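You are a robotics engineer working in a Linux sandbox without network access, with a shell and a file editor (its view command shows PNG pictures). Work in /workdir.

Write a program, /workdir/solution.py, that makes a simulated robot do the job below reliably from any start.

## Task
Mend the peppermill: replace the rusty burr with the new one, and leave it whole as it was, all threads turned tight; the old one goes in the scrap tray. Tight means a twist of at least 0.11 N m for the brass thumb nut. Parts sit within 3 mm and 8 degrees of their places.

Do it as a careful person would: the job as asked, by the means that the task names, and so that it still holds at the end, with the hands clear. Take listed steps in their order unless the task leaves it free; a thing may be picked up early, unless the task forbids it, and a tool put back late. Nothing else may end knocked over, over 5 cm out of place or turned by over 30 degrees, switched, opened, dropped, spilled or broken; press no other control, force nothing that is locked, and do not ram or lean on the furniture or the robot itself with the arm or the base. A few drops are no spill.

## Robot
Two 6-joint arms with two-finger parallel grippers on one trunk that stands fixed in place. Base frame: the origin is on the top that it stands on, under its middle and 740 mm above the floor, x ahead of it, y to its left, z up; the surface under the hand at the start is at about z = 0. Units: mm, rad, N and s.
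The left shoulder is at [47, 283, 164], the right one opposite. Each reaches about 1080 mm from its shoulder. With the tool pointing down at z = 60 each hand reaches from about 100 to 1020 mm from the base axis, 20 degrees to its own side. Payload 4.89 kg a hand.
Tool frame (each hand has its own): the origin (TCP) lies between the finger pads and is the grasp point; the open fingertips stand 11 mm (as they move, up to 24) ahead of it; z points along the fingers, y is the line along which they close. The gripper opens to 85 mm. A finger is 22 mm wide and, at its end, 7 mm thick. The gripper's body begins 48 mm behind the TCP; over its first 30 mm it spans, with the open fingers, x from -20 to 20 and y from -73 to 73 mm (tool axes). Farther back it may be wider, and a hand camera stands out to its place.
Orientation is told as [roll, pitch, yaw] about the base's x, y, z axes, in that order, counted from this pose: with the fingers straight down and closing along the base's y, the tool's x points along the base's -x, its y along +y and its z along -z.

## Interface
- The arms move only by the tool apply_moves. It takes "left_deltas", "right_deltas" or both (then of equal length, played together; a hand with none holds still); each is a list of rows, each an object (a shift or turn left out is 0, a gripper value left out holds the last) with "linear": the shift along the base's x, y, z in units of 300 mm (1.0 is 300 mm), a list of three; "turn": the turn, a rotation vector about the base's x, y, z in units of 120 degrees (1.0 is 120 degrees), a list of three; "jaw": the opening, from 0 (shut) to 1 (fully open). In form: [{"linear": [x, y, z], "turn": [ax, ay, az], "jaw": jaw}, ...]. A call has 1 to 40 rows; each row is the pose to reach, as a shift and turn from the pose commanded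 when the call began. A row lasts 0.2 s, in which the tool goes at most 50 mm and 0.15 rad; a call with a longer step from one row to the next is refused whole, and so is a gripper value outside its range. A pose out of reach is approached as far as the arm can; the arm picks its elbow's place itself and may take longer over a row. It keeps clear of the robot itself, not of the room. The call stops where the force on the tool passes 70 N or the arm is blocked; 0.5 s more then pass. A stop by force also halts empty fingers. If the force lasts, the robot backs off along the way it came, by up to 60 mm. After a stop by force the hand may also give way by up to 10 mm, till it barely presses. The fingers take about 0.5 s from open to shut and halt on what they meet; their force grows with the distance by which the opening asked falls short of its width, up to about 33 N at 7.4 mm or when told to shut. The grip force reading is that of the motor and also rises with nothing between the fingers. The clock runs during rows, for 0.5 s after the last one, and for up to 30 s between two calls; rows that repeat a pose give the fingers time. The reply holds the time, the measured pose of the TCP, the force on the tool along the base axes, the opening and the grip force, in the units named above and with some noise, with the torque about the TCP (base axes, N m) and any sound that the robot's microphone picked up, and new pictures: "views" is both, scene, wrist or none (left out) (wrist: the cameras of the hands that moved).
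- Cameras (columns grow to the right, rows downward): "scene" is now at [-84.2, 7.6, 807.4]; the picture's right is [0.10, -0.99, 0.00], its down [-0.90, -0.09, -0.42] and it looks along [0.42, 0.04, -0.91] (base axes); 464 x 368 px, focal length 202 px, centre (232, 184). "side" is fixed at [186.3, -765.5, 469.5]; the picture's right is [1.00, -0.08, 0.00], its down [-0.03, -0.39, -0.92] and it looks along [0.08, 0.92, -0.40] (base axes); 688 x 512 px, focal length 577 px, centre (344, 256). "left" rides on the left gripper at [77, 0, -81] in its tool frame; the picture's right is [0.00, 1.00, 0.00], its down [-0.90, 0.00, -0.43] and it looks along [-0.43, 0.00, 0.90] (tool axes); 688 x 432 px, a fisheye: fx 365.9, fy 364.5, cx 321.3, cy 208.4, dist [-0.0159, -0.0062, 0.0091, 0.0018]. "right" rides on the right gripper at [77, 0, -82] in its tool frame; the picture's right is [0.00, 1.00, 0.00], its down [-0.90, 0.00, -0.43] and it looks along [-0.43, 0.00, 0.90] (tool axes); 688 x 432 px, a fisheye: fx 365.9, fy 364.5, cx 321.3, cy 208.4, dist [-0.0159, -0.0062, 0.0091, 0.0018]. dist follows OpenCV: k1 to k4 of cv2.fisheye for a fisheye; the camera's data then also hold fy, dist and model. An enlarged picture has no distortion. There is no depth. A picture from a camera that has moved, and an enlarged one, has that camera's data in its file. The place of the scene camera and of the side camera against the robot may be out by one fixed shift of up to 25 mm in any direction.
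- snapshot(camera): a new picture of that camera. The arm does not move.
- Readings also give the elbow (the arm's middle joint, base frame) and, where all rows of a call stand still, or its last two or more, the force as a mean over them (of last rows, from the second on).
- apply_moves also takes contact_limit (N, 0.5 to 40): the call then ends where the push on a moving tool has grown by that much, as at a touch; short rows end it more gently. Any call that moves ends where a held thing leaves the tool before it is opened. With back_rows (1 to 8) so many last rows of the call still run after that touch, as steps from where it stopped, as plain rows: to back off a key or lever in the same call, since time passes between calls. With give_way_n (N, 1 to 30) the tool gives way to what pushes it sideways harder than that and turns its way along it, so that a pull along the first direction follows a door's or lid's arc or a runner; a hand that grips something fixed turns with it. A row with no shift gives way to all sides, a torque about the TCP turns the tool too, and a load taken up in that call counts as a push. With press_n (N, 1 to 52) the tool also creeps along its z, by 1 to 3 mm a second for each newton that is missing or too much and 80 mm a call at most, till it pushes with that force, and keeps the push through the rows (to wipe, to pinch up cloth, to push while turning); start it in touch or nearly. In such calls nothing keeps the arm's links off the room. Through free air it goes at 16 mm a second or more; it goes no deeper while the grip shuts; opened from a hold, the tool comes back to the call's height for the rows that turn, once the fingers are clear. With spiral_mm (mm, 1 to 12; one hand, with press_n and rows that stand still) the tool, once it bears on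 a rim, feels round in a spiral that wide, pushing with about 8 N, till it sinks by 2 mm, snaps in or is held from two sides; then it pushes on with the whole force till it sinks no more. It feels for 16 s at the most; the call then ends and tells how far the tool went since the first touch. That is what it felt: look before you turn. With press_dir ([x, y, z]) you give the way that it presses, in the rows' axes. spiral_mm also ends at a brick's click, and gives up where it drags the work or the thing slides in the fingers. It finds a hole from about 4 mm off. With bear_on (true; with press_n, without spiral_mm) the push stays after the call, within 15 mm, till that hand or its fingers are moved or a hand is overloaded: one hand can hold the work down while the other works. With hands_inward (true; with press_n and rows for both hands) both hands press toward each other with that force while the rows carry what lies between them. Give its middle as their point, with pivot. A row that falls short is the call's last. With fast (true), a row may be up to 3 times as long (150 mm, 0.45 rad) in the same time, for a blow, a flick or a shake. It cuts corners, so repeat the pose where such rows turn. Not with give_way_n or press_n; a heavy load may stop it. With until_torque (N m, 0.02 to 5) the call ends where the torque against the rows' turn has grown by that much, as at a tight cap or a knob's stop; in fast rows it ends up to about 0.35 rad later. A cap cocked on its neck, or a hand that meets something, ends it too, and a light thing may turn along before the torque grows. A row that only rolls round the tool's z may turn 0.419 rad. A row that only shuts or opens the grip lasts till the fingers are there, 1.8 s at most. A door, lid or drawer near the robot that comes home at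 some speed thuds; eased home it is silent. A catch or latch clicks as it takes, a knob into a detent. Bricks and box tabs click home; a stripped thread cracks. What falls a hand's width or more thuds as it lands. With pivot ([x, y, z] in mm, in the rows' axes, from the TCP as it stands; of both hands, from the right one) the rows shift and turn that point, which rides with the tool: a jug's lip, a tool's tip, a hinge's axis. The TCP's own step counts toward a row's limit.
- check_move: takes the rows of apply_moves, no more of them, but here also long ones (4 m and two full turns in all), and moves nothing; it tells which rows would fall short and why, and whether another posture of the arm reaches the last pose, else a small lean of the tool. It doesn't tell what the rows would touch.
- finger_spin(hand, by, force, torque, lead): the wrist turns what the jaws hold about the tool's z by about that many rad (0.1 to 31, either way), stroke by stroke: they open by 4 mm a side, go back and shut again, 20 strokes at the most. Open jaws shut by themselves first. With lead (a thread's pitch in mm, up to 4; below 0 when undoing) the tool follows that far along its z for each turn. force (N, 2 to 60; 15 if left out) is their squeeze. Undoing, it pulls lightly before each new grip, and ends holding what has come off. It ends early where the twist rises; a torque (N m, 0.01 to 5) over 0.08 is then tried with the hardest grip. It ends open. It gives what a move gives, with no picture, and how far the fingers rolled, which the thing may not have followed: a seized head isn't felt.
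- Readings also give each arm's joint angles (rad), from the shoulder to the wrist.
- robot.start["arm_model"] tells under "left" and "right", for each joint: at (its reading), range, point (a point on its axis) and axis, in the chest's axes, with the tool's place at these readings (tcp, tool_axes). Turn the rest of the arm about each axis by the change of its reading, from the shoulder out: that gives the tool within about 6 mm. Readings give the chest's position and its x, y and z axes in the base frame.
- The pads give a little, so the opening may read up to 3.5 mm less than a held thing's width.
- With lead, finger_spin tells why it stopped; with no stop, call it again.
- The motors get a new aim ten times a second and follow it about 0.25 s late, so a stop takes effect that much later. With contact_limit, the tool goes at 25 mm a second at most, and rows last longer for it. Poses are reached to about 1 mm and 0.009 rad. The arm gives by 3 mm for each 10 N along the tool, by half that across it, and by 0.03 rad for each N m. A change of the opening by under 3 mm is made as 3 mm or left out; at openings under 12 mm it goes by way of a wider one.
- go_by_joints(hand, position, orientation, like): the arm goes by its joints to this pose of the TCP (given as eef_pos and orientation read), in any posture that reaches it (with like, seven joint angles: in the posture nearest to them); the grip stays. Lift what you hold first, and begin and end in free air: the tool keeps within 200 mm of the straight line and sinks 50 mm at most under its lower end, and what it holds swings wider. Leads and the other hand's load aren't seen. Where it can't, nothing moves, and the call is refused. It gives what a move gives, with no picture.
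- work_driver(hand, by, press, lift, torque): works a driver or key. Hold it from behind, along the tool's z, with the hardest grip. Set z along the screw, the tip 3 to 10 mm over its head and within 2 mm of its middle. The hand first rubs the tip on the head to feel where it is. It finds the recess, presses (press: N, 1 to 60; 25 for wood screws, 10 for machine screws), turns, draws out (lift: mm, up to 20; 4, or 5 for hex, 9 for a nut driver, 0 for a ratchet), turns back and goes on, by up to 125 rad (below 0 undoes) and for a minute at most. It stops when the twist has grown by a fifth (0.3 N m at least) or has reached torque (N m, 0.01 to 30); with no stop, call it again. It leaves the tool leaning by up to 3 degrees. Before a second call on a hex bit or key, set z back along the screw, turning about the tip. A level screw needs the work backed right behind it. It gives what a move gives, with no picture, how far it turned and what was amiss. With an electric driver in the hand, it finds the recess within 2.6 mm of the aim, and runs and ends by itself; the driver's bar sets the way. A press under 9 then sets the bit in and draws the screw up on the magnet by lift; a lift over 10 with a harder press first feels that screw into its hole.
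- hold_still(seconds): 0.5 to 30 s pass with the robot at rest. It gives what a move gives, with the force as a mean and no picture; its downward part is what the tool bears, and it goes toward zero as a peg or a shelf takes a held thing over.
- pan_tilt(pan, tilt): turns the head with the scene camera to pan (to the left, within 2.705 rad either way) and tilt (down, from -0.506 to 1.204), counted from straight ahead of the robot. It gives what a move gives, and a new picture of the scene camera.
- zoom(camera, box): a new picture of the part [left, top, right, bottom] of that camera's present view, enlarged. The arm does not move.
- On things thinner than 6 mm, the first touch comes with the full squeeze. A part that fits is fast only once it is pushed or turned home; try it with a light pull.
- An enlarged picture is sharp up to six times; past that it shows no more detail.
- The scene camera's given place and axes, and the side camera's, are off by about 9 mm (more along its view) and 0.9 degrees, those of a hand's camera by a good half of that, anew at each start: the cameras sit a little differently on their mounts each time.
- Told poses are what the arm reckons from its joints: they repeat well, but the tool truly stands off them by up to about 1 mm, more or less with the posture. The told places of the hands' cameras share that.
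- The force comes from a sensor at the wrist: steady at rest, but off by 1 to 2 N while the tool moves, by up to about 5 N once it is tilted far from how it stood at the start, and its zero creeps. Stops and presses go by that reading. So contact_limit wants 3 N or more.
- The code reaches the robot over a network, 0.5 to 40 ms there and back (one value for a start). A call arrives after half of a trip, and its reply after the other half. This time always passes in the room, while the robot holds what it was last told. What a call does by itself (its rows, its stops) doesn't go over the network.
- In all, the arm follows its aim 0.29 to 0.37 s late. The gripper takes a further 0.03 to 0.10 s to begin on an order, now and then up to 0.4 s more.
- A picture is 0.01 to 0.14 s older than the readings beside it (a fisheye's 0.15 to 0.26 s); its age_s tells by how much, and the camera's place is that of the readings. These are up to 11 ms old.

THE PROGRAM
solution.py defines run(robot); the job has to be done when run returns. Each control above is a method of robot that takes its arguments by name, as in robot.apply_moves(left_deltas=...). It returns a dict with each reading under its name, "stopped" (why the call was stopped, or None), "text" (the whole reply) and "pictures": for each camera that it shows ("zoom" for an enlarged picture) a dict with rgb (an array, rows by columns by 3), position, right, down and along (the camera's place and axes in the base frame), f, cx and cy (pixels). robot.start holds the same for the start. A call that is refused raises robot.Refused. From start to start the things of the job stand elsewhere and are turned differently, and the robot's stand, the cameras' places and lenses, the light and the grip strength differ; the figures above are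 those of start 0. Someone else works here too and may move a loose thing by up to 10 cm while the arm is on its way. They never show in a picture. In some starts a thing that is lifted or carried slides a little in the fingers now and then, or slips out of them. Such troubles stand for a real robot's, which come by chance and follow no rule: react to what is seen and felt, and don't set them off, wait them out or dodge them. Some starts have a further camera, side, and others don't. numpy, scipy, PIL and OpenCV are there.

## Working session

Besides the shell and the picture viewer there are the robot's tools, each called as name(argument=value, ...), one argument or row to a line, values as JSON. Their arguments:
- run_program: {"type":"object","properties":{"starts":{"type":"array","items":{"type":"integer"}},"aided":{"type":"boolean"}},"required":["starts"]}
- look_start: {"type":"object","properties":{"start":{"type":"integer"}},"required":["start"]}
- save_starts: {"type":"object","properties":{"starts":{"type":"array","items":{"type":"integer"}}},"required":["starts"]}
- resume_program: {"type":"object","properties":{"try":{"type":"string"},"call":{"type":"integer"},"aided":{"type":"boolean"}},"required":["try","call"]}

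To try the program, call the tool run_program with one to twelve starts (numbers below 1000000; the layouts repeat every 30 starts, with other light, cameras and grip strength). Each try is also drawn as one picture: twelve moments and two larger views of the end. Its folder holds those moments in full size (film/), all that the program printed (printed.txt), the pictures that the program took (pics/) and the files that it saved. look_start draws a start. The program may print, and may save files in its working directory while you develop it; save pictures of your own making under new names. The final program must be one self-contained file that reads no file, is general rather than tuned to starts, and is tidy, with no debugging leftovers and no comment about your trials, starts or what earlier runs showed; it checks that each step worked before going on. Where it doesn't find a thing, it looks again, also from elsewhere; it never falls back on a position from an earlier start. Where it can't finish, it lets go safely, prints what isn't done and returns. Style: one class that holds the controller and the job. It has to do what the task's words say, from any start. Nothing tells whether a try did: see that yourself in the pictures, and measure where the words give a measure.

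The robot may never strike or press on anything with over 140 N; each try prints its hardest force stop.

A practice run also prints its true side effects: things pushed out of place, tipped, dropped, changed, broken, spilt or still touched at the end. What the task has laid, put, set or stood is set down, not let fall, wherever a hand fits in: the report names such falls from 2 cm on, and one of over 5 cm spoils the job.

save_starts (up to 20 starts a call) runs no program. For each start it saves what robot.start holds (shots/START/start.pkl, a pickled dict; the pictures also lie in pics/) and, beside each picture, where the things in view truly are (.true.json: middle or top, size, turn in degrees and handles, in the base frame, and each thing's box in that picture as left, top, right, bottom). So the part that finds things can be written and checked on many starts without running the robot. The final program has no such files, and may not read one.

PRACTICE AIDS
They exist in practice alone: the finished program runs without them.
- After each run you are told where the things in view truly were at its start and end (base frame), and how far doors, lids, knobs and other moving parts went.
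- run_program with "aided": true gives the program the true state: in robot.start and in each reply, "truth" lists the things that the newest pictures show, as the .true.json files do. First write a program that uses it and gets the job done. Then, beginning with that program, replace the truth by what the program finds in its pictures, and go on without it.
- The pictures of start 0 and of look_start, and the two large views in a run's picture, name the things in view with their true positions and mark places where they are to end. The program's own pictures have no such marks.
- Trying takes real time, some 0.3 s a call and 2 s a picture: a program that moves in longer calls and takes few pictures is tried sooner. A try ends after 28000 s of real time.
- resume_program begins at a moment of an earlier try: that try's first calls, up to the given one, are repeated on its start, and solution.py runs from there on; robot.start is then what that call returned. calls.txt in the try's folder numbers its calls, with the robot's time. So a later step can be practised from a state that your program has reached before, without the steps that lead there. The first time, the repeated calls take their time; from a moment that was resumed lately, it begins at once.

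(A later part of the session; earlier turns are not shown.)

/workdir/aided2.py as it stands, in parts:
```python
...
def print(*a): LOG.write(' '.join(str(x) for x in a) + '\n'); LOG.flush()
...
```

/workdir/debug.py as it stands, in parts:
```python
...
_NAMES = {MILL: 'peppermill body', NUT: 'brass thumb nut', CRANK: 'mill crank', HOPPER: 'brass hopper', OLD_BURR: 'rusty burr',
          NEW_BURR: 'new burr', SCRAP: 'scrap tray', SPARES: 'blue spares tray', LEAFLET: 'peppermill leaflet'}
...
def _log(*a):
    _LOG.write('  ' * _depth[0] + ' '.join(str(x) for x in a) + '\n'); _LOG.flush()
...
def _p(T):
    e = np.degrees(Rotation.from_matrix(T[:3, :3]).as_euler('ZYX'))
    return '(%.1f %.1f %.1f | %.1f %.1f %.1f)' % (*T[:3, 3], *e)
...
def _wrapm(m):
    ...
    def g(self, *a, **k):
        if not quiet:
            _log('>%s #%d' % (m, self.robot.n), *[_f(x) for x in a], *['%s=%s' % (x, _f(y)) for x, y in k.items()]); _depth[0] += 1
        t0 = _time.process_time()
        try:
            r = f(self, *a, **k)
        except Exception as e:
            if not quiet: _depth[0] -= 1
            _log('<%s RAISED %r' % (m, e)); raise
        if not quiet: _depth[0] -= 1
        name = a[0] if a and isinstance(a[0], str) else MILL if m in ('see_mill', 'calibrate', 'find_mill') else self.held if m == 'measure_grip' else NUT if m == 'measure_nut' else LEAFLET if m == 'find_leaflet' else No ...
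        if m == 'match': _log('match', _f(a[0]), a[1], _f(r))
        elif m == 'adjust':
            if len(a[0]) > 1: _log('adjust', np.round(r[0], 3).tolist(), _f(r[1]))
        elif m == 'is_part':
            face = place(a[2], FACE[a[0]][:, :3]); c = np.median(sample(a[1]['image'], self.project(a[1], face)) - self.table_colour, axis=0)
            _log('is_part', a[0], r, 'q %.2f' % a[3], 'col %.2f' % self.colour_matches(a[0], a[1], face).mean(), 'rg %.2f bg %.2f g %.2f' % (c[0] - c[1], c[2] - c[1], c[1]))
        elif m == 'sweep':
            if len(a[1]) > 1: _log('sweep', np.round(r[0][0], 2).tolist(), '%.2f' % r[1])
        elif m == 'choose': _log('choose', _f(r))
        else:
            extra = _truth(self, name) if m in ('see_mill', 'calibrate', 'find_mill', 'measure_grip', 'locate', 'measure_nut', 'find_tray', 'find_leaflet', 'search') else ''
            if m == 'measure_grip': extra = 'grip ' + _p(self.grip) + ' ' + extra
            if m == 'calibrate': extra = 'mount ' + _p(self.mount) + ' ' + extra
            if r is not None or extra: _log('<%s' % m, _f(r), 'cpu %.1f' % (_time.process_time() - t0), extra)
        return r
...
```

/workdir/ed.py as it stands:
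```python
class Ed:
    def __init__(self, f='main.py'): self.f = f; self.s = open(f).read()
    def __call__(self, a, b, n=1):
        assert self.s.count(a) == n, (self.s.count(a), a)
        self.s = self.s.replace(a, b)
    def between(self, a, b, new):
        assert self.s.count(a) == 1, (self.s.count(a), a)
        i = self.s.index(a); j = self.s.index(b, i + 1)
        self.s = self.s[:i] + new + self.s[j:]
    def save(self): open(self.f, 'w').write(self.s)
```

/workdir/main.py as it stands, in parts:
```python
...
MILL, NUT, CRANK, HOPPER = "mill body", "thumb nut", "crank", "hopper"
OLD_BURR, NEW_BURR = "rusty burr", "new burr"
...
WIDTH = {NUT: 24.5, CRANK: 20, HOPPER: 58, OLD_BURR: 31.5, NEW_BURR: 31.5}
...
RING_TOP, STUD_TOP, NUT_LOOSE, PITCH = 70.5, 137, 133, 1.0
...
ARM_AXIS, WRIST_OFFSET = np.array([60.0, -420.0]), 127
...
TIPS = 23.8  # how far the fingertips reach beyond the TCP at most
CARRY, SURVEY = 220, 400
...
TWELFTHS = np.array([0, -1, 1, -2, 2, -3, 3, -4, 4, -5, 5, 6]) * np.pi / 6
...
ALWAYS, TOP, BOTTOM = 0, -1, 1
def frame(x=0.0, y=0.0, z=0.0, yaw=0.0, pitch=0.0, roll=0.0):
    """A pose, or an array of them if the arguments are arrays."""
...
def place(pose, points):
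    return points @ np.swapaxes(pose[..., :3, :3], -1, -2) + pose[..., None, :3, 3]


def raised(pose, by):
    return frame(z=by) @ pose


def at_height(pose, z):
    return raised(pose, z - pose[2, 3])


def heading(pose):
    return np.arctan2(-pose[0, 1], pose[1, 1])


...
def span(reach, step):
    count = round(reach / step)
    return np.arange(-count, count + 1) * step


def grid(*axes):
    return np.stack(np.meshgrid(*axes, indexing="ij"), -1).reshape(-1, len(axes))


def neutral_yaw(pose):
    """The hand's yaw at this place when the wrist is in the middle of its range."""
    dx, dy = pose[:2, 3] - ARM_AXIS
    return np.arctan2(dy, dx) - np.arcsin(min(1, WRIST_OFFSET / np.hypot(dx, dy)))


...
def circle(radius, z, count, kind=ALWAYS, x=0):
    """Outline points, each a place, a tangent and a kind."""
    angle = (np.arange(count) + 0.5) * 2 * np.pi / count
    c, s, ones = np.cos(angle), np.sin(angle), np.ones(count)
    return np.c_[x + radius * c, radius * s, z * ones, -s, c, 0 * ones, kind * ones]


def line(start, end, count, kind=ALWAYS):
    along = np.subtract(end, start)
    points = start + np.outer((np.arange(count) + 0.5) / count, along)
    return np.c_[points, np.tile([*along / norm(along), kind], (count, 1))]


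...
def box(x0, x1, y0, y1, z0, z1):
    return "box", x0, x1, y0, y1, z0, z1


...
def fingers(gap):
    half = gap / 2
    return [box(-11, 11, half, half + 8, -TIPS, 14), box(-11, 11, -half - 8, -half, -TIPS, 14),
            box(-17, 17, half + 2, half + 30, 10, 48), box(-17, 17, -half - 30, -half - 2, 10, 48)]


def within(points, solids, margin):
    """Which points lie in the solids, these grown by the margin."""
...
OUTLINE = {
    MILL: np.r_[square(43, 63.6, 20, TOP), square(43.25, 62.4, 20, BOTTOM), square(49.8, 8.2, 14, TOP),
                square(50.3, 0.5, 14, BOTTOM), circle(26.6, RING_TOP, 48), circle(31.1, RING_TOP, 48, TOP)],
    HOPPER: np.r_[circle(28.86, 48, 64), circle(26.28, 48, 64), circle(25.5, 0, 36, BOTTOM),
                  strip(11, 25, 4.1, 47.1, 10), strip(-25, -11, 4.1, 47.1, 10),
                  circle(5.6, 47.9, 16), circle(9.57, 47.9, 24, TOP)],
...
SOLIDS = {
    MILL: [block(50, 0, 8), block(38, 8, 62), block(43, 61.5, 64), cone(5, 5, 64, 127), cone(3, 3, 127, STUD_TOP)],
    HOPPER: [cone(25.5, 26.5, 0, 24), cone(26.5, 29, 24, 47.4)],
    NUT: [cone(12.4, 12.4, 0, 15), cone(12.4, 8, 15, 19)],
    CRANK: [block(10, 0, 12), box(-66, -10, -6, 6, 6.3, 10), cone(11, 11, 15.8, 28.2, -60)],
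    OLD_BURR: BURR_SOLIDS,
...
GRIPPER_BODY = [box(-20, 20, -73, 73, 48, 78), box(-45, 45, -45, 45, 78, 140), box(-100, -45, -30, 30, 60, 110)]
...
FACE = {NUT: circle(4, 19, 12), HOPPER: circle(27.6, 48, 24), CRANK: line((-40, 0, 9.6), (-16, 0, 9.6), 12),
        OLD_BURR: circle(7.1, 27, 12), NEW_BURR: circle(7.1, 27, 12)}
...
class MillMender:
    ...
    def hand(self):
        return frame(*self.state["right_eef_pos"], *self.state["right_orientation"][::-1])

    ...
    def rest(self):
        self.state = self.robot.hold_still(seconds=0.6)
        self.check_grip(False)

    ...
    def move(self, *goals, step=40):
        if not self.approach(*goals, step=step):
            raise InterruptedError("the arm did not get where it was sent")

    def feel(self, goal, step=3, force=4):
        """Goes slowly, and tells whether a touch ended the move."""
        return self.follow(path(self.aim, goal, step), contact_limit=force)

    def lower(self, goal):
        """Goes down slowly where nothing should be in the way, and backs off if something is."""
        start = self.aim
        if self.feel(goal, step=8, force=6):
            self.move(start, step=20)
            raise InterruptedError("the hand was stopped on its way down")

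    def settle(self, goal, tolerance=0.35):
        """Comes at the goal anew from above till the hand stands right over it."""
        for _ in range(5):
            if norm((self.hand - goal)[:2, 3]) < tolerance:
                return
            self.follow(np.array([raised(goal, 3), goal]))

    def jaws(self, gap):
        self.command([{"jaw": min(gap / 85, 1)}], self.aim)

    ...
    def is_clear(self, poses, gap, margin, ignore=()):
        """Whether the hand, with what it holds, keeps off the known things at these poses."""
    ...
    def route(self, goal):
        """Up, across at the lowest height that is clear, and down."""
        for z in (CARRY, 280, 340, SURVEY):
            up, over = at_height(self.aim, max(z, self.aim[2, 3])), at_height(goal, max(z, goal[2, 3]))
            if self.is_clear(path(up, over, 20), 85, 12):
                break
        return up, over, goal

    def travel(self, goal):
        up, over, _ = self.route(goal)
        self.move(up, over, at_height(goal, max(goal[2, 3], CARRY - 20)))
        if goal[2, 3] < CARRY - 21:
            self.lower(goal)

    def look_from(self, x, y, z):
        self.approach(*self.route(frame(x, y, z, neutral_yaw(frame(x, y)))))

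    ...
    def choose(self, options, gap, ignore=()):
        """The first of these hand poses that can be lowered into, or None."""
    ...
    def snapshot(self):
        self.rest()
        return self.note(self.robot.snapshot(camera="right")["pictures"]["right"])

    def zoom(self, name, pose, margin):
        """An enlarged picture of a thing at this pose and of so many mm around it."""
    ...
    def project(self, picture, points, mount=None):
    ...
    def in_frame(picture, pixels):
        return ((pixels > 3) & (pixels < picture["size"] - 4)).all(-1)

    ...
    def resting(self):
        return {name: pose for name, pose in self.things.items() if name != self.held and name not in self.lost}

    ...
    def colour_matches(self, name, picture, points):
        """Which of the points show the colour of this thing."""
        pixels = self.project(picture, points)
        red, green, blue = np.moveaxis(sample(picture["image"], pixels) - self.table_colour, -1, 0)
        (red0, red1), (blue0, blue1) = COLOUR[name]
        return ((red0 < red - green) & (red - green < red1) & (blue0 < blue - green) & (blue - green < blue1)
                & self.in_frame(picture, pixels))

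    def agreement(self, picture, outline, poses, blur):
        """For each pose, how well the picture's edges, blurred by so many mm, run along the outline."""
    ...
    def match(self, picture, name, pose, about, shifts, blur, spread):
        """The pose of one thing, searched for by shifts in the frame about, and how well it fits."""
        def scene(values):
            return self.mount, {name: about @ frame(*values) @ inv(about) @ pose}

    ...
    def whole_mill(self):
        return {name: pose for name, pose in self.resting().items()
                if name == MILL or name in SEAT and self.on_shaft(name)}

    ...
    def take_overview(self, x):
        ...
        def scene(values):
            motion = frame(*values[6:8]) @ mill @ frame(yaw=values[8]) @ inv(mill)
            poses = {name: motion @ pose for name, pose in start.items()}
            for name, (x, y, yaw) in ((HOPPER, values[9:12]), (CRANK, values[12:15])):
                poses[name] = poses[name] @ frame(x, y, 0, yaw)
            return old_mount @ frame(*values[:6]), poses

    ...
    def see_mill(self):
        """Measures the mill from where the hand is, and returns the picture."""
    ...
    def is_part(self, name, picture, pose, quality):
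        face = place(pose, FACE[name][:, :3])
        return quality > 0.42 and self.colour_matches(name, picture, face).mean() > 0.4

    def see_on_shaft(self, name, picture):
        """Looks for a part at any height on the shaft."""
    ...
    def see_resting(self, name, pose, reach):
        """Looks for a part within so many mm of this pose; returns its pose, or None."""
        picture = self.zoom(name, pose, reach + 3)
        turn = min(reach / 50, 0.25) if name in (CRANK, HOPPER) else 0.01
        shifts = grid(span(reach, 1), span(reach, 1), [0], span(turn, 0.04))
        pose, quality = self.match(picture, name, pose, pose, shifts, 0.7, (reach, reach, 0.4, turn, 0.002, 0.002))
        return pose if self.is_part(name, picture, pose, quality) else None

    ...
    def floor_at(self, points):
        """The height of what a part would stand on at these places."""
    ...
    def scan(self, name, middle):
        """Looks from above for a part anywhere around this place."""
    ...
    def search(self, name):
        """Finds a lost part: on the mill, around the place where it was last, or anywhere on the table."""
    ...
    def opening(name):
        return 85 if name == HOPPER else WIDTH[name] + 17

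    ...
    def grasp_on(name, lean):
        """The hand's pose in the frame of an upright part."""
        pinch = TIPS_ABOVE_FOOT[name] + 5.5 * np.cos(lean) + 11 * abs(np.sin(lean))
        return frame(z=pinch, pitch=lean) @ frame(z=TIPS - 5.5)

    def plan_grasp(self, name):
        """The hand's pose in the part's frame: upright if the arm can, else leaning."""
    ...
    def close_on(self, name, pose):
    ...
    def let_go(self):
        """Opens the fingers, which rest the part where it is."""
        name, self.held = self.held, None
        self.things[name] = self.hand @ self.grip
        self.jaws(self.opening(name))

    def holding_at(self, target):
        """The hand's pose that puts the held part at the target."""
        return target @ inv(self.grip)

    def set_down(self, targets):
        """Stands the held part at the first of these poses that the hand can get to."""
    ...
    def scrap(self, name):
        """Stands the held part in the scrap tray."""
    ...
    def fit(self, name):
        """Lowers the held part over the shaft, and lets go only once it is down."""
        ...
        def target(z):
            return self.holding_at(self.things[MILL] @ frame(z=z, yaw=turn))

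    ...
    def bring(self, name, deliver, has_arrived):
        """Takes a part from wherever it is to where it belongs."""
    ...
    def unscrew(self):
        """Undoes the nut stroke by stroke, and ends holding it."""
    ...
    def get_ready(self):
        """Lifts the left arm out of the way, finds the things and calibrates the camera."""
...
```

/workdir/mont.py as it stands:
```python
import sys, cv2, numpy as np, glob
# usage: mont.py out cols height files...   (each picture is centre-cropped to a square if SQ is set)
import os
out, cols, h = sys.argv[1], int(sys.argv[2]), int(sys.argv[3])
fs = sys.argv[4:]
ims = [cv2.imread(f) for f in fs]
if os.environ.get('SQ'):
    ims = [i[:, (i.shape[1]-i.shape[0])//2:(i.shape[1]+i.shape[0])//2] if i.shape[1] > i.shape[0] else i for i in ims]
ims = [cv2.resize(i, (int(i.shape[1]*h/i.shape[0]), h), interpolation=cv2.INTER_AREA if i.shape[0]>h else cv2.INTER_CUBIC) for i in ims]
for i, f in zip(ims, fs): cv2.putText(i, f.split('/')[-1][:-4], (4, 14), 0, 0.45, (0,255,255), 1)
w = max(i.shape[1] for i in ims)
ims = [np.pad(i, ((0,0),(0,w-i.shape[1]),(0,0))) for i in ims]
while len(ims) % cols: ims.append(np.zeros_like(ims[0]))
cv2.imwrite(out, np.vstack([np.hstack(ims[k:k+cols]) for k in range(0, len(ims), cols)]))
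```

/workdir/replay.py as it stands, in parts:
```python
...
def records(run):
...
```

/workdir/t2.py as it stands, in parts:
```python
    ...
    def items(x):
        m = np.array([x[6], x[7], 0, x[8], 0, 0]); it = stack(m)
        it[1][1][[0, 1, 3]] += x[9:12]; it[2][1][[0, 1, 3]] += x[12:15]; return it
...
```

View /workdir/v/a.png

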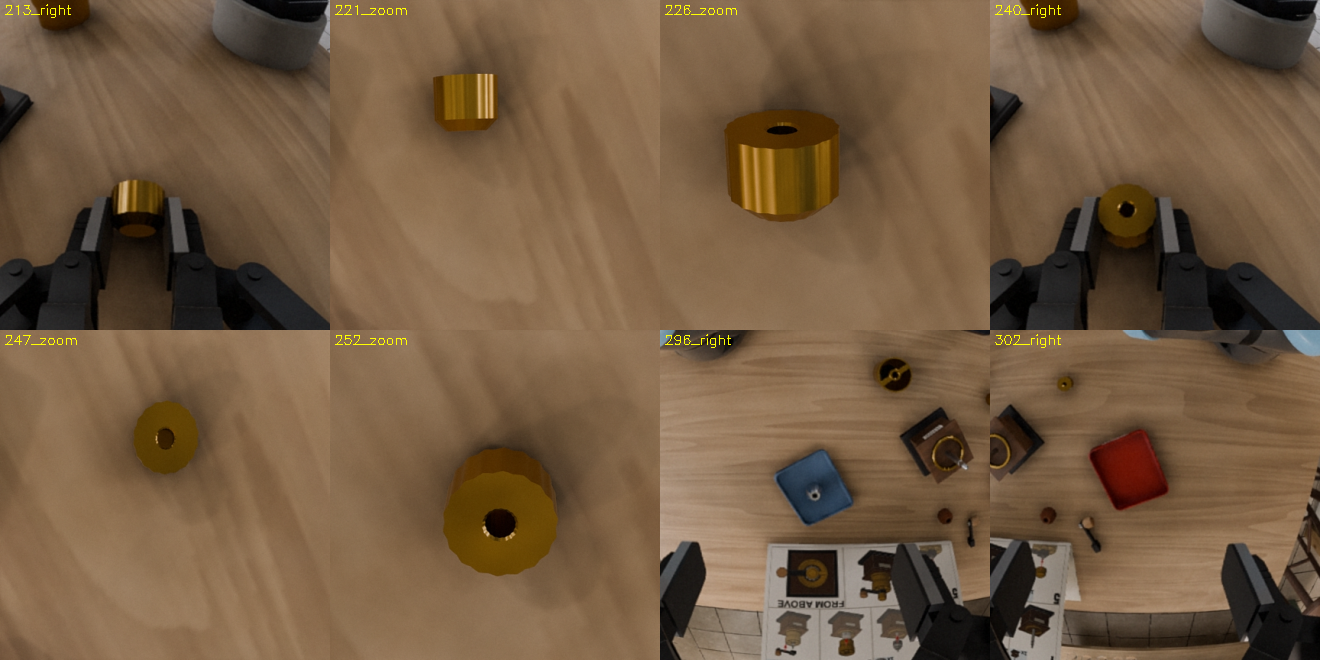

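```bash
cd /workdir && cat > e8.py <<'E'
from ed import Ed
rep = Ed()
rep('''RING_TOP, STUD_TOP,''', '''# Where a fallen part is pinched, and the pitches and rolls at which a part may come to rest.
PINCH = {NUT: (0, 0, 12), CRANK: (-60, 0, 25), HOPPER: (0, 0, 28), OLD_BURR: (0, 0, 11), NEW_BURR: (0, 0, 11)}
BURR_RESTS = (0, 0), (1.57, 0), (-1.57, 0), (2, 0), (-2, 0), (np.pi, 0)
RESTS = {NUT: ((0, 0), (1.57, 0), (-1.57, 0), (np.pi, 0)), HOPPER: ((0, 0), (1.5, 0), (-1.5, 0), (np.pi, 0)),
         CRANK: ((0, 0), (0, 1.57), (0, -1.57), (-0.27, np.pi)), OLD_BURR: BURR_RESTS, NEW_BURR: BURR_RESTS}
RING_TOP, STUD_TOP,''')
rep('''ARM_AXIS, WRIST_OFFSET = np.array([60.0, -420.0]), 127
ROBOT_FEET = (((60, -420), 290), ((60, 380), 260), ((0, 0), 150))''', '''ARM_AXIS, WRIST_OFFSET = np.array([60.0, -420.0]), 127
WRIST_BEHIND_TCP, WRIST_LINK, WRIST_RADIUS = 242, 100, 55
ROBOT_FEET = (((60, -420), 290), ((60, 380), 260), ((0, 0), 190))''')
rep('''def wrap(angle):''', '''def is_upright(pose):
    return pose[2, 2] > 0.8


def wrap(angle):''')
rep('''def path(start, goal, step=40):''', '''def wrist_joints(hand):
    """The middles of the wrist's three housings at this pose of the hand."""
    last = hand @ frame(z=WRIST_BEHIND_TCP)
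    left = frame(yaw=neutral_yaw(last))[:3, 1]
    back = np.cross(hand[:3, 2], left)
    middle = last[:3, 3] + WRIST_LINK * back / norm(back)
    return [last[:3, 3], middle, middle - WRIST_OFFSET * left]


def path(start, goal, step=40):''')
rep('''def fill(boxes):''', '''def flanks(solids, eye):
    """The lines along which a view from the side grazes the solids."""
    lines = []
    for kind, a, b, c, d, z0, z1 in solids:
        if kind == "box":
            ends = [((x, y, z0), (x, y, z1)) for x in (a, b) for y in (c, d)]
        else:
            dx, dy = eye[0] - c, eye[1] - d
            sides = np.arctan2(dy, dx) + np.array([-1, 1]) * np.arccos(min(a / np.hypot(dx, dy), 1))
            ends = [place(frame(c, d, 0, side), np.array([[a, 0, z0], [b, 0, z1]])) for side in sides]
        lines += [line(start, end, int(z1 - z0) // 2 + 2) for start, end in ends]
    return np.vstack(lines)


def fill(boxes):''')
rep("box(-45, 45, -45, 45, 78, 140)", "box(-45, 45, -45, 45, 78, 190)")
rep('''circle(12.35, 0, 48, BOTTOM)],''', '''circle(12.35, 0, 48, BOTTOM), circle(3.5, 0, 16)],''')
rep('''

class MillMender:''', '''

def showing(name, pose, eye, blockers=()):
    """The points of a thing's outline that show from the eye, past its own and the blockers' solids."""
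    outline, local_eye = OUTLINE[name], place(inv(pose), eye)[0]
    if not is_upright(pose):
        outline = np.r_[outline, flanks(SOLIDS[name], local_eye)]
    sight = (local_eye - outline[:, :3]) / norm(local_eye - outline[:, :3], axis=1, keepdims=True)
    outward = sight[:, 0] * outline[:, 4] - sight[:, 1] * outline[:, 3]
    keep = (outward * np.sign(sight[:, 2]) * outline[:, 6] >= 0) & (abs((sight * outline[:, 3:6]).sum(1)) < 0.85)
    rays = place(pose, outline[keep, None, :3] + sight[keep, None] * np.arange(1, 170, 1.5)[:, None])
    hidden = np.zeros(len(rays), bool)
    for where, solids in [(pose, SOLIDS[name]), *blockers]:
        hidden |= within(place(inv(where), rays), solids, -0.7).any(1)
    return outline[keep][~hidden]


def lying(name, turn):
    """The pose, turned so, of a part that lies on the floor with its middle over the origin."""
    points = place(turn, OUTLINE[name][:, :3])
    low, high = points.min(0), points.max(0)
    return frame(*-(low + high)[:2] / 2, -low[2]) @ turn


def footing(name, pose):
    """A level frame on the floor under the place where a part is to be pinched."""
    if is_upright(pose):
        return frame(*pose[:3, 3], heading(pose))
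    x, y, _ = place(pose, np.array(PINCH[name]))[0]
    yaw = heading(pose) if pose[2, 2] < -0.8 else np.arctan2(pose[1, 2], pose[0, 2])
    return frame(x, y, place(pose, OUTLINE[name][:, :3])[:, 2].min(), yaw)


def righting(grip):
    """The lean of the hand that brings a part in this grip as near to upright as the hand can."""
    return frame(pitch=np.clip(-np.arctan2(grip[0, 2], grip[2, 2]), -0.5, 1.0))


class MillMender:''')
rep.between('''    def is_clear(self''', '''    def route(self''', '''    def is_clear(self, poses, gap, margin, ignore=()):
        """Whether the hand, its wrist and what it holds keep off the table and the known things."""
        points = place(poses, fill(fingers(gap) + GRIPPER_BODY)).reshape(-1, 3)
        wrist = np.vstack([wrist_joints(pose) for pose in poses])
        if points[:, 2].min() < 0 or wrist[:, 2].min() < WRIST_RADIUS + margin:
            return False
        if self.held:
            points = np.r_[points, place(poses @ self.grip, OUTLINE[self.held][::3, :3]).reshape(-1, 3)]
        return not any(within(place(inv(pose), body), SOLIDS[name], room).any()
                       for name, pose in self.resting().items() if name not in ignore
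                       for body, room in ((points, margin), (wrist, margin + WRIST_RADIUS)))

''')
rep.between('''        pose, outline = poses[name], OUTLINE[name]
''', '''    def colour_matches''', '''        scene = {**self.resting(), **({self.held: picture["hand"] @ self.grip} if self.held else {}), **poses}
        pose = scene.pop(name)
        blockers = [(scene[other], SOLIDS[other]) for other in scene
                    if other in FACE or other == MILL if norm((scene[other] - pose)[:2, 3]) < 150]
        outline = showing(name, pose, (picture["camera"] @ self.mount)[:3, 3],
                          blockers + [(picture["hand"], fingers(picture["gap"]))])
        return outline[self.in_frame(picture, self.project(picture, place(pose, outline[:, :3])))]

''')
rep.save()
E
python3 e8.py && python3 - <<'E'
import main as M, numpy as np
for n in M.RESTS:
    for p,r in M.RESTS[n]:
        P=M.lying(n,M.frame(pitch=p,roll=r)); print(n,p,r,np.round(P[:3,3],1),len(M.showing(n,P,np.array([30,20,370.]))), np.round(M.footing(n,P)[:3,3],1))
P=M.lying(M.CRANK,M.frame(pitch=-.27,roll=np.pi)); print(M.place(P,np.array([[10,0,12],[-10,0,12],[-60,0,30],[-50,0,27.8]])))
E
```

```text
thumb nut 0 0 [0. 0. 0.] 107 [0. 0. 0.]
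thumb nut 1.57 0 [-9.5  0.  12.5] 82 [2.5 0.  0. ]
thumb nut -1.57 0 [ 9.5  0.  12.5] 80 [-2.5  0.   0. ]
thumb nut 3.141592653589793 0 [-0.  0. 19.] 76 [-0.  0.  0.]
hopper 0 0 [0. 0. 0.] 198 [0. 0. 0.]
hopper 1.5 0 [-24.1   0.   25.4] 166 [3.9 0.  0. ]
hopper -1.5 0 [24.1  0.  25.4] 103 [-3.9  0.   0. ]
hopper 3.141592653589793 0 [-0.  0. 48.] 63 [-0.  0.  0.]
crank 0 0 [30.6  0.  -0.2] 133 [30.6  0.  -0.2]
crank 0 1.57 [30.6 14.  10.9] 152 [-29.4 -11.    0. ]
crank 0 -1.57 [ 30.6 -14.   10.9] 152 [-29.4  11.    0. ]
crank -0.27 3.141592653589793 [25.7  0.  45.7] 110 [-25.5  -0.    0. ]
rusty burr 0 0 [0. 0. 0.] 85 [0. 0. 0.]
rusty burr 1.57 0 [-13.5   0.   15.1] 92 [-2.5  0.   0. ]
rusty burr -1.57 0 [13.5  0.  15.1] 69 [2.5 0.  0. ]
rusty burr 2 0 [-11.    0.   19.4] 62 [-1.  0.  0.]
rusty burr -2 0 [11.   0.  19.4] 68 [1. 0. 0.]
rusty burr 3.141592653589793 0 [ 0.  0. 27.] 23 [0. 0. 0.]
new burr 0 0 [0. 0. 0.] 85 [0. 0. 0.]
new burr 1.57 0 [-13.5   0.   15.1] 92 [-2.5  0.   0. ]
new burr -1.57 0 [13.5  0.  15.1] 69 [2.5 0.  0. ]
new burr 2 0 [-11.    0.   19.4] 62 [-1.  0.  0.]
new burr -2 0 [11.   0.  19.4] 68 [1. 0. 0.]
new burr 3.141592653589793 0 [ 0.  0. 27.] 23 [0. 0. 0.]
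[[ 3.85299983e+01  3.06780680e-16  3.67672693e+01]
 [ 1.92545804e+01  3.06780680e-16  3.14326405e+01]
 [-2.41327986e+01 -1.89758356e-15  7.48192578e-01]
 [-1.50818988e+01 -1.62816126e-15  5.53580292e+00]]
```

```bash
cd /workdir && cat > e9.py <<'E'
from ed import Ed
rep = Ed()
rep("(-0.27, np.pi)", "(0.27, np.pi)")
rep("PINCH = {NUT: (0, 0, 12), CRANK: (-60, 0, 25), HOPPER: (0, 0, 28), OLD_BURR: (0, 0, 11), NEW_BURR: (0, 0, 11)}",
    "PINCH = {NUT: (0, 0, 13), CRANK: (-60, 0, 25), HOPPER: (0, 0, 30), OLD_BURR: (0, 0, 13), NEW_BURR: (0, 0, 13)}")
rep('''        """Whether the hand, its wrist and what it holds keep off the table and the known things."""''',
    '''        """Whether the hand, its wrist and what it holds keep off the known things at these poses."""''')
rep("if points[:, 2].min() < 0 or wrist[:, 2].min() < WRIST_RADIUS + margin:", "if wrist[:, 2].min() < WRIST_RADIUS + 20:")
rep.between('''    def see_resting(self''', '''    def measure_grip''', '''    def see_resting(self, name, guesses, reach):
        """Looks for a part within so many mm of these poses; returns the pose that fits best, or None."""
        picture = self.zoom(name, guesses[0], reach + 3)
        fits = []
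        for guess in guesses:
            turn = min(reach / 50, 0.25) if has_heading(name, guess) else 0.01
            shifts = grid(span(reach, 1), span(reach, 1), [0], span(turn, 0.04))
            sway = 0.002 if is_upright(guess) else 0.03
            fits.append(self.match(picture, name, guess, footing(name, guess), shifts, 0.7, (reach, reach, 0.4, turn, sway, 0.002)))
        pose, quality = max(fits, key=lambda fit: fit[1])
        return pose if self.is_part(name, picture, pose, quality) else None

''')
rep('''def wrap(angle):''', '''def has_heading(name, pose):
    """Whether it shows which way a part in this pose is turned."""
    return name in (CRANK, HOPPER) or abs(pose[2, 2]) < 0.8


def wrap(angle):''')
rep.between('''        yaws = heading(self.lost[name])''', '''    def search(self''', '''        if not len(cells):
            return False
        poses, scores = [], []
        for pitch, roll in RESTS[name]:
            rest = lying(name, frame(yaw=heading(self.lost[name]), pitch=pitch, roll=roll))
            yaws = span(3.12, 0.13) if name == CRANK else span(1.56 * has_heading(name, rest), 0.26)
            trials = frame(*cells.T)[:, None] @ frame(yaw=yaws) @ rest
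            outline = showing(name, rest, np.array([0, 0, picture["camera"][2, 3]]))
            score = self.agreement(picture, outline[::len(outline) // 70 + 1], trials.reshape(-1, 4, 4), 1.2)
            score = score.reshape(len(cells), -1)
            poses.append(trials[np.arange(len(cells)), score.argmax(1)])
            scores.append(score.max(1))
        poses, scores = np.array(poses), np.array(scores)
        for _ in range(4):
            near = norm(cells - cells[scores.max(0).argmax()], axis=1) < 20
            order = np.argsort(-scores[:, near].max(1))
            pose = self.see_resting(name, [poses[rest, near][scores[rest, near].argmax()] for rest in order], 8)
            if pose is not None:
                self.things[name] = pose
                del self.lost[name]
                return True
            scores[:, near] = -1
        return False

''')
rep.between('''    def plan_grasp(self''', '''    def close_on(self''', '''    def plan_grasp(self, name):
        """The hand's pose over the part's footing: as upright as the arm can, or so as to stand the part up."""
        pose, on_shaft = self.things[name], self.on_shaft(name)
        level = footing(name, pose)
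        if name == CRANK or abs(pose[2, 2]) < 0.8:
            turns = [0, np.pi]
        else:
            turns = [0, np.pi, 1.57, -1.57, 0.8, -0.8, 2.4, -2.4] if name == HOPPER else TWELFTHS
        leans = (0, 0.2, 0.35, 0.5, -0.2, -0.35) + (() if is_upright(pose) else (-0.5, 0.7))
        options = [level @ frame(yaw=turn) @ self.grasp_on(name, lean) for lean in leans for turn in turns]
        if not is_upright(pose):
            options.sort(key=lambda hand: -(righting(inv(hand) @ pose) @ inv(hand) @ pose)[2, 2].round(2))
        hand = self.choose(options, self.opening(name), self.whole_mill() if on_shaft else [name])
        if hand is None:
            raise RuntimeError(f"the hand cannot get at the {name}")
        return inv(level) @ hand

    def locate(self, name, reach=0):
        """Measures a part that should be close to its known place; returns its footing."""
        pose = self.things[name]
        if self.on_shaft(name):
            found = self.see_on_shaft(name, self.see_mill())
        else:
            self.things[name] = self.see_resting(name, [pose], reach)
            found = self.things[name] is not None
        if not found:
            self.things[name] = self.lost[name] = pose
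            raise InterruptedError(f"the {name} is not where it was")
        return footing(name, self.things[name])

    def pick(self, name):
        if name == NUT and self.on_shaft(NUT):
            return self.unscrew()
        grasp, on_shaft = self.plan_grasp(name), self.on_shaft(name)
        pose = self.things[name]
        hover = CARRY - 20 if on_shaft else place(pose, OUTLINE[name][:, :3])[:, 2].max() + TIPS + 15
        self.jaws(self.opening(name))
        self.travel(at_height(footing(name, pose) @ grasp, hover))
        hand = self.locate(name, 12) @ grasp
        self.move(at_height(hand, hover))
        self.lower(hand)
        self.settle(hand, 0.5)
        if not on_shaft:
            hand = self.locate(name, 3) @ grasp
            if norm((self.hand - hand)[:3, 3]) > 1:
                self.feel(hand)
        self.close_on(name, self.things[name])
        self.move(raised(self.aim, 75 if on_shaft else 40), step=12)

''')
rep("if abs(self.gap - WIDTH[name]) > 3.5:", "if abs(self.gap - WIDTH[name]) > 2 + 0.07 * WIDTH[name]:")
rep("self.grip[1, 3] -= (self.grip @ [0, 0, 8, 1])[1]", "self.grip[1, 3] -= (inv(self.hand) @ raised(footing(name, pose), 8))[1, 3]")
rep("self.things[name] = frame(*self.things[name][:2, 3], target[2, 3], heading(self.things[name]))",
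    "pose = self.things[name]\n        self.things[name] = frame(*pose[:2, 3], self.floor_at(pose[None, :3, 3])[0], heading(pose))")
rep.between('''        middle = -30 if name == CRANK else 0''', '''    def scrap(self''', '''        targets = []
        for spot in frame(*cells[np.argsort(-merit)[:120:6], :2].T):
            if is_upright(self.grip):
                turns = frame(yaw=heading(self.things[MILL]) + np.array([0, -0.8, 0.8]))
            else:
                turns = frame(yaw=neutral_yaw(spot) + np.array([0, -1.2, 1.2])) @ righting(self.grip) @ self.grip
            targets += [spot @ lying(name, turn) for turn in turns]
        self.set_down(targets)

''')
rep("return self.things[name][2, 3] < 15", "return is_upright(self.things[name]) and self.things[name][2, 3] < 15")
rep("                deliver(name)\n", "                (deliver if is_upright(self.grip) else self.park)(name)\n")
rep("for _ in range(10):\n            try:\n                if name in self.lost", "for _ in range(16):\n            try:\n                if name in self.lost")
rep.save()
E
python3 e9.py && cat > x_tip.py <<'E'

class Tipper(MillMender):
    def tip(self, name, level, tips, turns):
        options = []
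        for lean, turn in [(-0.5, t) for t in turns[0]] + [(0.7, t) for t in turns[1]]:
            pinch = tips + 5.5 * np.cos(lean) + 11 * abs(np.sin(lean))
            options.append(level @ frame(z=pinch, yaw=turn, pitch=lean) @ frame(z=TIPS - 5.5))
        gap = min(85, self.opening(name) + 8)
        hand = self.choose(options, gap, [name])
        if hand is None: raise RuntimeError('no grasp')
        self.jaws(gap); self.travel(raised(hand, 70)); self.lower(hand); self.jaws(0)
        _log('GRAB', name, self.gap)
        self.held, self.grip = name, inv(self.hand) @ self.things[name]
        self.move(raised(self.aim, 40), step=12)
        pitch = 1.0 if hand[2, 0] > 0 else -0.5
        spot = self.free
        options = [self.holding_at(spot @ lying(name, frame(yaw=neutral_yaw(spot) + t, pitch=pitch) @ self.grip)) for t in (0, -.6, .6, -1.2, 1.2, -2, 2)]
        hand = self.choose(options, gap)
        if hand is None: self.jaws(85); self.held = None; raise RuntimeError('no place')
        self.travel(raised(hand, 15)); self.snap('held ' + name); self.feel(raised(hand, -3), step=2, force=3)
        self.let_go(); self.move(raised(self.aim, 60), step=15)
        x, y = spot[:2, 3]
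        for dx, dy, z in ((60, 70, 290), (0, 0, 130)):
            self.look_from(x + dx, y + dy, z)
            self.snap(name)
            t = self.robot.truth.get(_NAMES[name])
            self.zoom(NUT, frame(*t['centre'][:2], 0), 45 if name == CRANK else 35 if name == HOPPER else 14); _log('ZOOM', name, self.robot.n, t)
    def snap(self, label):
        p = self.snapshot(); _log('SNAP', label, self.robot.n)
    def run(self):
        self.get_ready()
        for name in (NUT, CRANK, HOPPER, OLD_BURR):
            self.bring(name, self.park, self.is_parked)
        self.travel(at_height(self.things[NEW_BURR], 100)); self.locate(NEW_BURR, 12)
        _log('STATE', {n: _p(p) for n, p in self.things.items()})
        open('state.pkl', 'wb').write(_pickle.dumps({k: v for k, v in self.__dict__.items() if k in ('mount', 'things', 'table_colour', 'camera_on_hand')}))
        for name in (CRANK, HOPPER, OLD_BURR, NEW_BURR):
            try:
                pose = self.things[name]
                level = footing(name, pose) if name != CRANK else pose @ frame(x=-60, yaw=np.pi / 2)
                self.free = frame(*pose[:2, 3]) if name != NEW_BURR else frame(400, -120)
                turns = [0, np.pi] if name == CRANK else TWELFTHS
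                self.tip(name, level, {CRANK: 13, HOPPER: 16}.get(name, 3.5), (turns, turns))
                self.lost[name] = self.things[name]
                _log('SCAN', self.scan(name, self.free[:2, 3]), _p(self.things[name]))
                if name in self.lost: continue
                level = footing(name, self.things[name])
                self.tip(name, level, {HOPPER: 16}.get(name, 3.5), ([0], [np.pi]))
                self.lost[name] = self.things[name]
                _log('SCAN', self.scan(name, self.free[:2, 3]), _p(self.things[name]))
            except (InterruptedError, RuntimeError) as e:
                _log('FAILED', name, e); self.jaws(85); self.held = None; self.move(at_height(self.aim, 220))
        self.take_overview(230)
MillMender = Tipper
E
sed -i "s/face = place(a\[2\], FACE\[a\[0\]\]\[:, :3\])/face = place(a[2], FACE[a[0]][:, :3])/" debug.py
python3 - <<'E'
from ed import Ed
rep=Ed()
rep("return quality > 0.42 and self.colour_matches(name, picture, face).mean() > 0.4","return quality > 0.42 and (not is_upright(pose) or self.colour_matches(name, picture, face).mean() > 0.4)")
rep.save()
E
cat main.py debug.py x_tip.py > solution.py && python3 -c "import solution"
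```

```text
(no output)
```

run_program(
  starts=[16,14],
  aided=true,
)

```text
start 16: the program ran to its end; ended at 562 s after 334 calls; force stops 0; side effects: none; picture: runs/028_start16/film.png
truly, at the start (base frame, mm): peppermill body middle [280.0, -9.0, 69.0], turned -51.0 degrees; new burr middle [380.0, -233.0, 19.0], turned -61.0 degrees; brass hopper middle [280.0, -9.0, 89.0], turned -51.0 degrees; mill crank middle [299.0, -33.0, 130.0], turned -51.0 degrees; brass thumb nut middle [280.0, -9.0, 137.0], turned -51.0 degrees; rusty burr middle [280.0, -9.0, 79.0], turned -51.0 degrees; mill scrap top [340.0, 219.0, 4.0], turned -67.0 degrees; peppermill leaflet middle [603.0, -122.0, 133.0], turned -88.0 degrees; scrap tray middle [340.0, 219.0, 11.0], turned -67.0 degrees; blue spares tray middle [380.0, -233.0, 6.0], turned -61.0 degrees
truly, at the end (base frame, mm):

start 14: the program ran to its end; ended at 619 s after 387 calls; force stops 0; side effects: none; picture: runs/028_start14/film.png
truly, at the start (base frame, mm): peppermill body middle [341.0, 38.0, 69.0], turned -124.0 degrees; new burr middle [276.0, -285.0, 19.0], turned -82.0 degrees; brass hopper middle [341.0, 38.0, 89.0], turned -124.0 degrees; mill crank middle [324.0, 13.0, 130.0], turned -124.0 degrees; brass thumb nut middle [341.0, 38.0, 137.0], turned -124.0 degrees; rusty burr middle [341.0, 38.0, 79.0], turned -124.0 degrees; mill scrap top [290.0, 325.0, 4.0], turned -65.0 degrees; peppermill leaflet middle [556.0, -15.0, 133.0], turned -98.0 degrees; scrap tray middle [290.0, 325.0, 11.0], turned -65.0 degrees
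truly, at the end (base frame, mm): 
the crank slipped out of the fingers; trying again
```

```bash
cd /workdir && for r in 028_start16 028_start14; do echo $r; sed -n '/STATE/,$p' runs/$r/log.txt | sed 's/^ *//' | grep -E "^(GRAB|ZOOM|SCAN|FAILED|match|Trace|.*Error|.*!!|choose None)" | sed "s/'name': '[a-z ]*', //; s/'size': [^y]*//; s/'foot_top.*//" | cut -c1-200; done
```

```text
028_start16
choose None
FAILED crank no grasp
GRAB hopper 58.1
ZOOM hopper 181 {'centre': [157.0, -118.0, 29.0], yaw': 165.0, 'tilt': 83, 
ZOOM hopper 186 {'centre': [157.0, -118.0, 29.0], yaw': 165.0, 'tilt': 83, 
match pic#191 hopper [(134.1 -109.1 25.0 | -20.5 85.2 -0.0), 0.602]
match pic#191 hopper [(179.5 -127.9 25.4 | -17.7 -86.0 -0.0), 0.357]
match pic#191 hopper [(161.8 -113.9 48.0 | 99.5 -0.2 180.0), 0.291]
match pic#191 hopper [(156.1 -121.4 0.0 | -54.5 0.0 -0.0), 0.225]
SCAN True (134.1 -109.1 25.0 | -20.5 85.2 -0.0)
GRAB hopper 58.1
ZOOM hopper 211 {'centre': [162.0, -122.0, 24.0], yaw': -21.0, 'tilt': 180, 
ZOOM hopper 216 {'centre': [162.0, -122.0, 24.0], yaw': -21.0, 'tilt': 180, 
match pic#221 hopper [(162.1 -121.6 48.0 | -171.2 0.0 180.0), 0.746]
match pic#221 hopper [(181.1 -133.5 25.6 | -43.2 -86.5 -0.0), 0.362]
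match pic#221 hopper [(146.1 -104.6 25.5 | -57.0 86.2 -0.0), 0.299]
match pic#221 hopper [(156.6 -126.9 0.0 | -29.7 -0.0 0.0), 0.327]
SCAN True (162.1 -121.6 48.0 | -171.2 0.0 180.0)
GRAB rusty burr 31.9
ZOOM rusty burr 241 {'centre': [439.0, -58.0, 16.0], yaw': 8.0, 'tilt': 90, 
ZOOM rusty burr 246 {'centre': [439.0, -58.0, 16.0], yaw': 8.0, 'tilt': 90, 
match pic#251 rusty burr [(442.1 -71.0 15.1 | 99.1 89.8 0.0), 0.611]
match pic#251 rusty burr [(431.6 -57.1 19.4 | -9.0 -65.3 180.0), 0.352]
match pic#251 rusty burr [(450.4 -56.5 15.2 | -163.2 -89.6 180.0), 0.312]
match pic#251 rusty burr [(438.3 -60.3 27.0 | -75.7 -0.0 180.0), 0.232]
match pic#251 rusty burr [(439.5 -67.6 19.4 | -89.6 65.4 180.0), 0.386]
match pic#251 rusty burr [(432.1 -56.2 0.0 | 104.3 -0.0 0.0), 0.261]
SCAN True (442.1 -71.0 15.1 | 99.1 89.8 0.0)
GRAB rusty burr 31.5
choose None
FAILED rusty burr no place
GRAB new burr 31.9
ZOOM new burr 284 {'centre': [403.0, -121.0, 16.0], yaw': 1.0, 'tilt': 90, 
ZOOM new burr 289 {'centre': [403.0, -121.0, 16.0], yaw': 1.0, 'tilt': 90, 
match pic#294 new burr [(402.2 -106.5 19.4 | 92.1 65.4 -180.0), 0.403]
match pic#294 new burr [(402.6 -106.9 15.4 | 90.9 89.1 -180.0), 0.736]
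match pic#294 new burr [(413.0 -121.2 15.2 | 173.4 -90.0 -179.9), 0.327]
match pic#294 new burr [(401.2 -120.7 27.0 | 90.6 -0.0 -180.0), 0.251]
match pic#294 new burr [(410.4 -121.8 19.4 | 164.4 -65.4 180.0), 0.306]
match pic#294 new burr [(394.0 -116.0 -0.0 | -89.4 0.0 0.0), 0.202]
SCAN True (402.6 -106.9 15.4 | 90.9 89.1 -180.0)
GRAB new burr 31.2
ZOOM new burr 315 {'centre': [400.0, -121.0, 14.0], yaw': -79.0, 'tilt': 176, 
ZOOM new burr 320 {'centre': [400.0, -121.0, 14.0], yaw': -79.0, 'tilt': 176, 
match pic#325 new burr [(401.0 -122.4 27.0 | 90.4 0.0 -180.0), 0.450]
match pic#325 new burr [(404.1 -110.6 15.2 | 84.3 89.7 180.0), 0.516]
match pic#325 new burr [(409.5 -130.9 15.3 | 127.6 -89.5 180.0), 0.451]
match pic#325 new burr [(411.7 -116.7 19.4 | 31.4 65.2 180.0), 0.364]
match pic#325 new burr [(412.1 -128.3 19.4 | 144.8 -65.4 180.0), 0.328]
match pic#325 new burr [(400.8 -122.5 0.0 | -89.6 0.0 -0.0), 0.426]
SCAN True (404.1 -110.6 15.2 | 84.3 89.7 180.0)
028_start14
GRAB crank 21.6
ZOOM crank 215 {'centre': [178.0, 131.0, 11.0], yaw': -25.0, 'tilt': 90, 
ZOOM crank 220 {'centre': [178.0, 131.0, 11.0], yaw': -25.0, 'tilt': 90, 
match pic#225 crank [(207.8 121.8 14.1 | -20.7 15.6 180.0), 0.357]
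match pic#225 crank [(143.7 130.4 10.9 | 155.8 -0.0 90.0), 0.707]
match pic#225 crank [(147.1 140.2 -0.2 | 160.5 0.0 0.0), 0.331]
match pic#225 crank [(148.8 141.5 10.9 | 155.6 -0.0 -90.0), 0.445]
SCAN True (143.7 130.4 10.9 | 155.8 -0.0 90.0)
GRAB crank 21.6
ZOOM crank 245 {'centre': [187.0, 65.0, 11.0], yaw': -95.0, 'tilt': 90, 
ZOOM crank 250 {'centre': [187.0, 65.0, 11.0], yaw': -95.0, 'tilt': 90, 
match pic#255 crank [(190.5 32.9 14.2 | -81.9 15.4 -180.0), 0.260]
match pic#255 crank [(174.4 96.3 10.7 | 85.4 -0.0 89.6), 0.679]
match pic#255 crank [(190.4 33.7 -0.2 | -84.6 0.0 -0.0), 0.217]
match pic#255 crank [(186.3 95.2 10.9 | 85.3 -0.0 -89.9), 0.485]
SCAN True (174.4 96.3 10.7 | 85.4 -0.0 89.6)
GRAB hopper 58.0
ZOOM hopper 277 {'centre': [405.0, 188.0, 29.0], yaw': 18.0, 'tilt': 83, 
ZOOM hopper 282 {'centre': [405.0, 188.0, 29.0], yaw': 18.0, 'tilt': 83, 
match pic#287 hopper [(427.0 199.3 24.9 | -149.0 85.2 0.0), 0.335]
match pic#287 hopper [(427.6 200.0 25.6 | 33.7 -86.3 0.0), 0.314]
match pic#287 hopper [(410.3 190.7 48.0 | -73.5 0.6 180.0), 0.318]
match pic#287 hopper [(395.7 180.3 -0.0 | 106.6 0.0 0.0), 0.244]
match pic#289 hopper [(271.5 328.9 28.9 | -153.7 85.1 -0.0), 0.392]
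match pic#289 hopper [(269.8 331.6 29.3 | 27.3 -85.9 0.0), 0.378]
match pic#289 hopper [(251.9 319.6 52.0 | -11.1 -0.4 -180.0), 0.305]
match pic#289 hopper [(256.3 313.8 4.0 | 64.2 0.0 0.0), 0.289]
match pic#291 hopper [(291.7 286.1 29.5 | 24.8 -86.2 -0.0), 0.497]
match pic#291 hopper [(291.7 286.0 29.4 | -155.2 86.1 0.0), 0.506]
match pic#291 hopper [(279.3 269.9 4.0 | 157.9 -0.0 0.0), 0.296]
match pic#291 hopper [(274.2 278.2 52.0 | -118.4 0.1 -180.0), 0.300]
SCAN True (291.7 286.0 29.4 | -155.2 86.1 0.0)
GRAB hopper 2.8
.298 t476  [275.4, 277.8, 85.0] [0.003, 0.694, 0.431] F [0.8, 0.3, 0.5] Mz 0.05 gap 0.0 !! stopped in row 4 (right hand): the held thing left the tool; the commanded pose is now the measured one
FAILED hopper the hopper slipped out of the fingers
GRAB rusty burr 32.1
ZOOM rusty burr 323 {'centre': [319.0, -140.0, 16.0], yaw': -177.0, 'tilt': 90, 
ZOOM rusty burr 328 {'centre': [319.0, -140.0, 16.0], yaw': -177.0, 'tilt': 90, 
match pic#333 rusty burr [(318.2 -126.2 15.6 | 94.5 87.8 -180.0), 0.685]
match pic#333 rusty burr [(311.4 -140.6 19.4 | 22.9 -65.4 -180.0), 0.382]
match pic#333 rusty burr [(317.3 -125.1 19.4 | 100.1 65.4 180.0), 0.450]
match pic#333 rusty burr [(330.2 -139.4 15.1 | -10.7 -89.8 -0.0), 0.307]
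match pic#333 rusty burr [(317.1 -140.1 27.0 | 94.7 -0.0 -180.0), 0.226]
match pic#333 rusty burr [(306.3 -135.6 -0.0 | -85.3 0.0 0.0), 0.240]
SCAN True (318.2 -126.2 15.6 | 94.5 87.8 -180.0)
GRAB rusty burr 31.2
ZOOM rusty burr 355 {'centre': [327.0, -138.0, 17.0], yaw': 93.0, 'tilt': 159, 
ZOOM rusty burr 360 {'centre': [327.0, -138.0, 17.0], yaw': 93.0, 'tilt': 159, 
match pic#365 rusty burr [(314.0 -132.3 27.0 | -7.2 0.0 180.0), 0.500]
match pic#365 rusty burr [(312.0 -120.6 15.3 | -75.4 -89.3 -180.0), 0.577]
match pic#365 rusty burr [(308.4 -129.1 19.4 | -17.4 -65.5 -180.0), 0.418]
match pic#365 rusty burr [(321.4 -124.0 19.4 | 48.7 65.3 -180.0), 0.379]
match pic#365 rusty burr [(318.8 -121.1 15.1 | -106.6 90.0 -0.0), 0.440]
match pic#365 rusty burr [(313.8 -132.4 -0.0 | 172.8 -0.0 -0.0), 0.416]
SCAN True (312.0 -120.6 15.3 | -75.4 -89.3 -180.0)
GRAB new burr 32.1
choose None
FAILED new burr no place
```

```bash
cd /workdir && cat > pic.py <<'E'
import sys, replay
recs=replay.records(sys.argv[1])
print(' '.join(list(recs[int(i)][2]['pictures'].values())[0]['file'] for i in sys.argv[2:]))
E
SQ=1 python3 mont.py v/a.png 5 300 $(python3 pic.py 028_start16 181 186 211 216 241 246 284 289 315 320) $(python3 pic.py 028_start14 215 220 277 282 355 360 323 328 291 245)
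```

```text
(no output)
```

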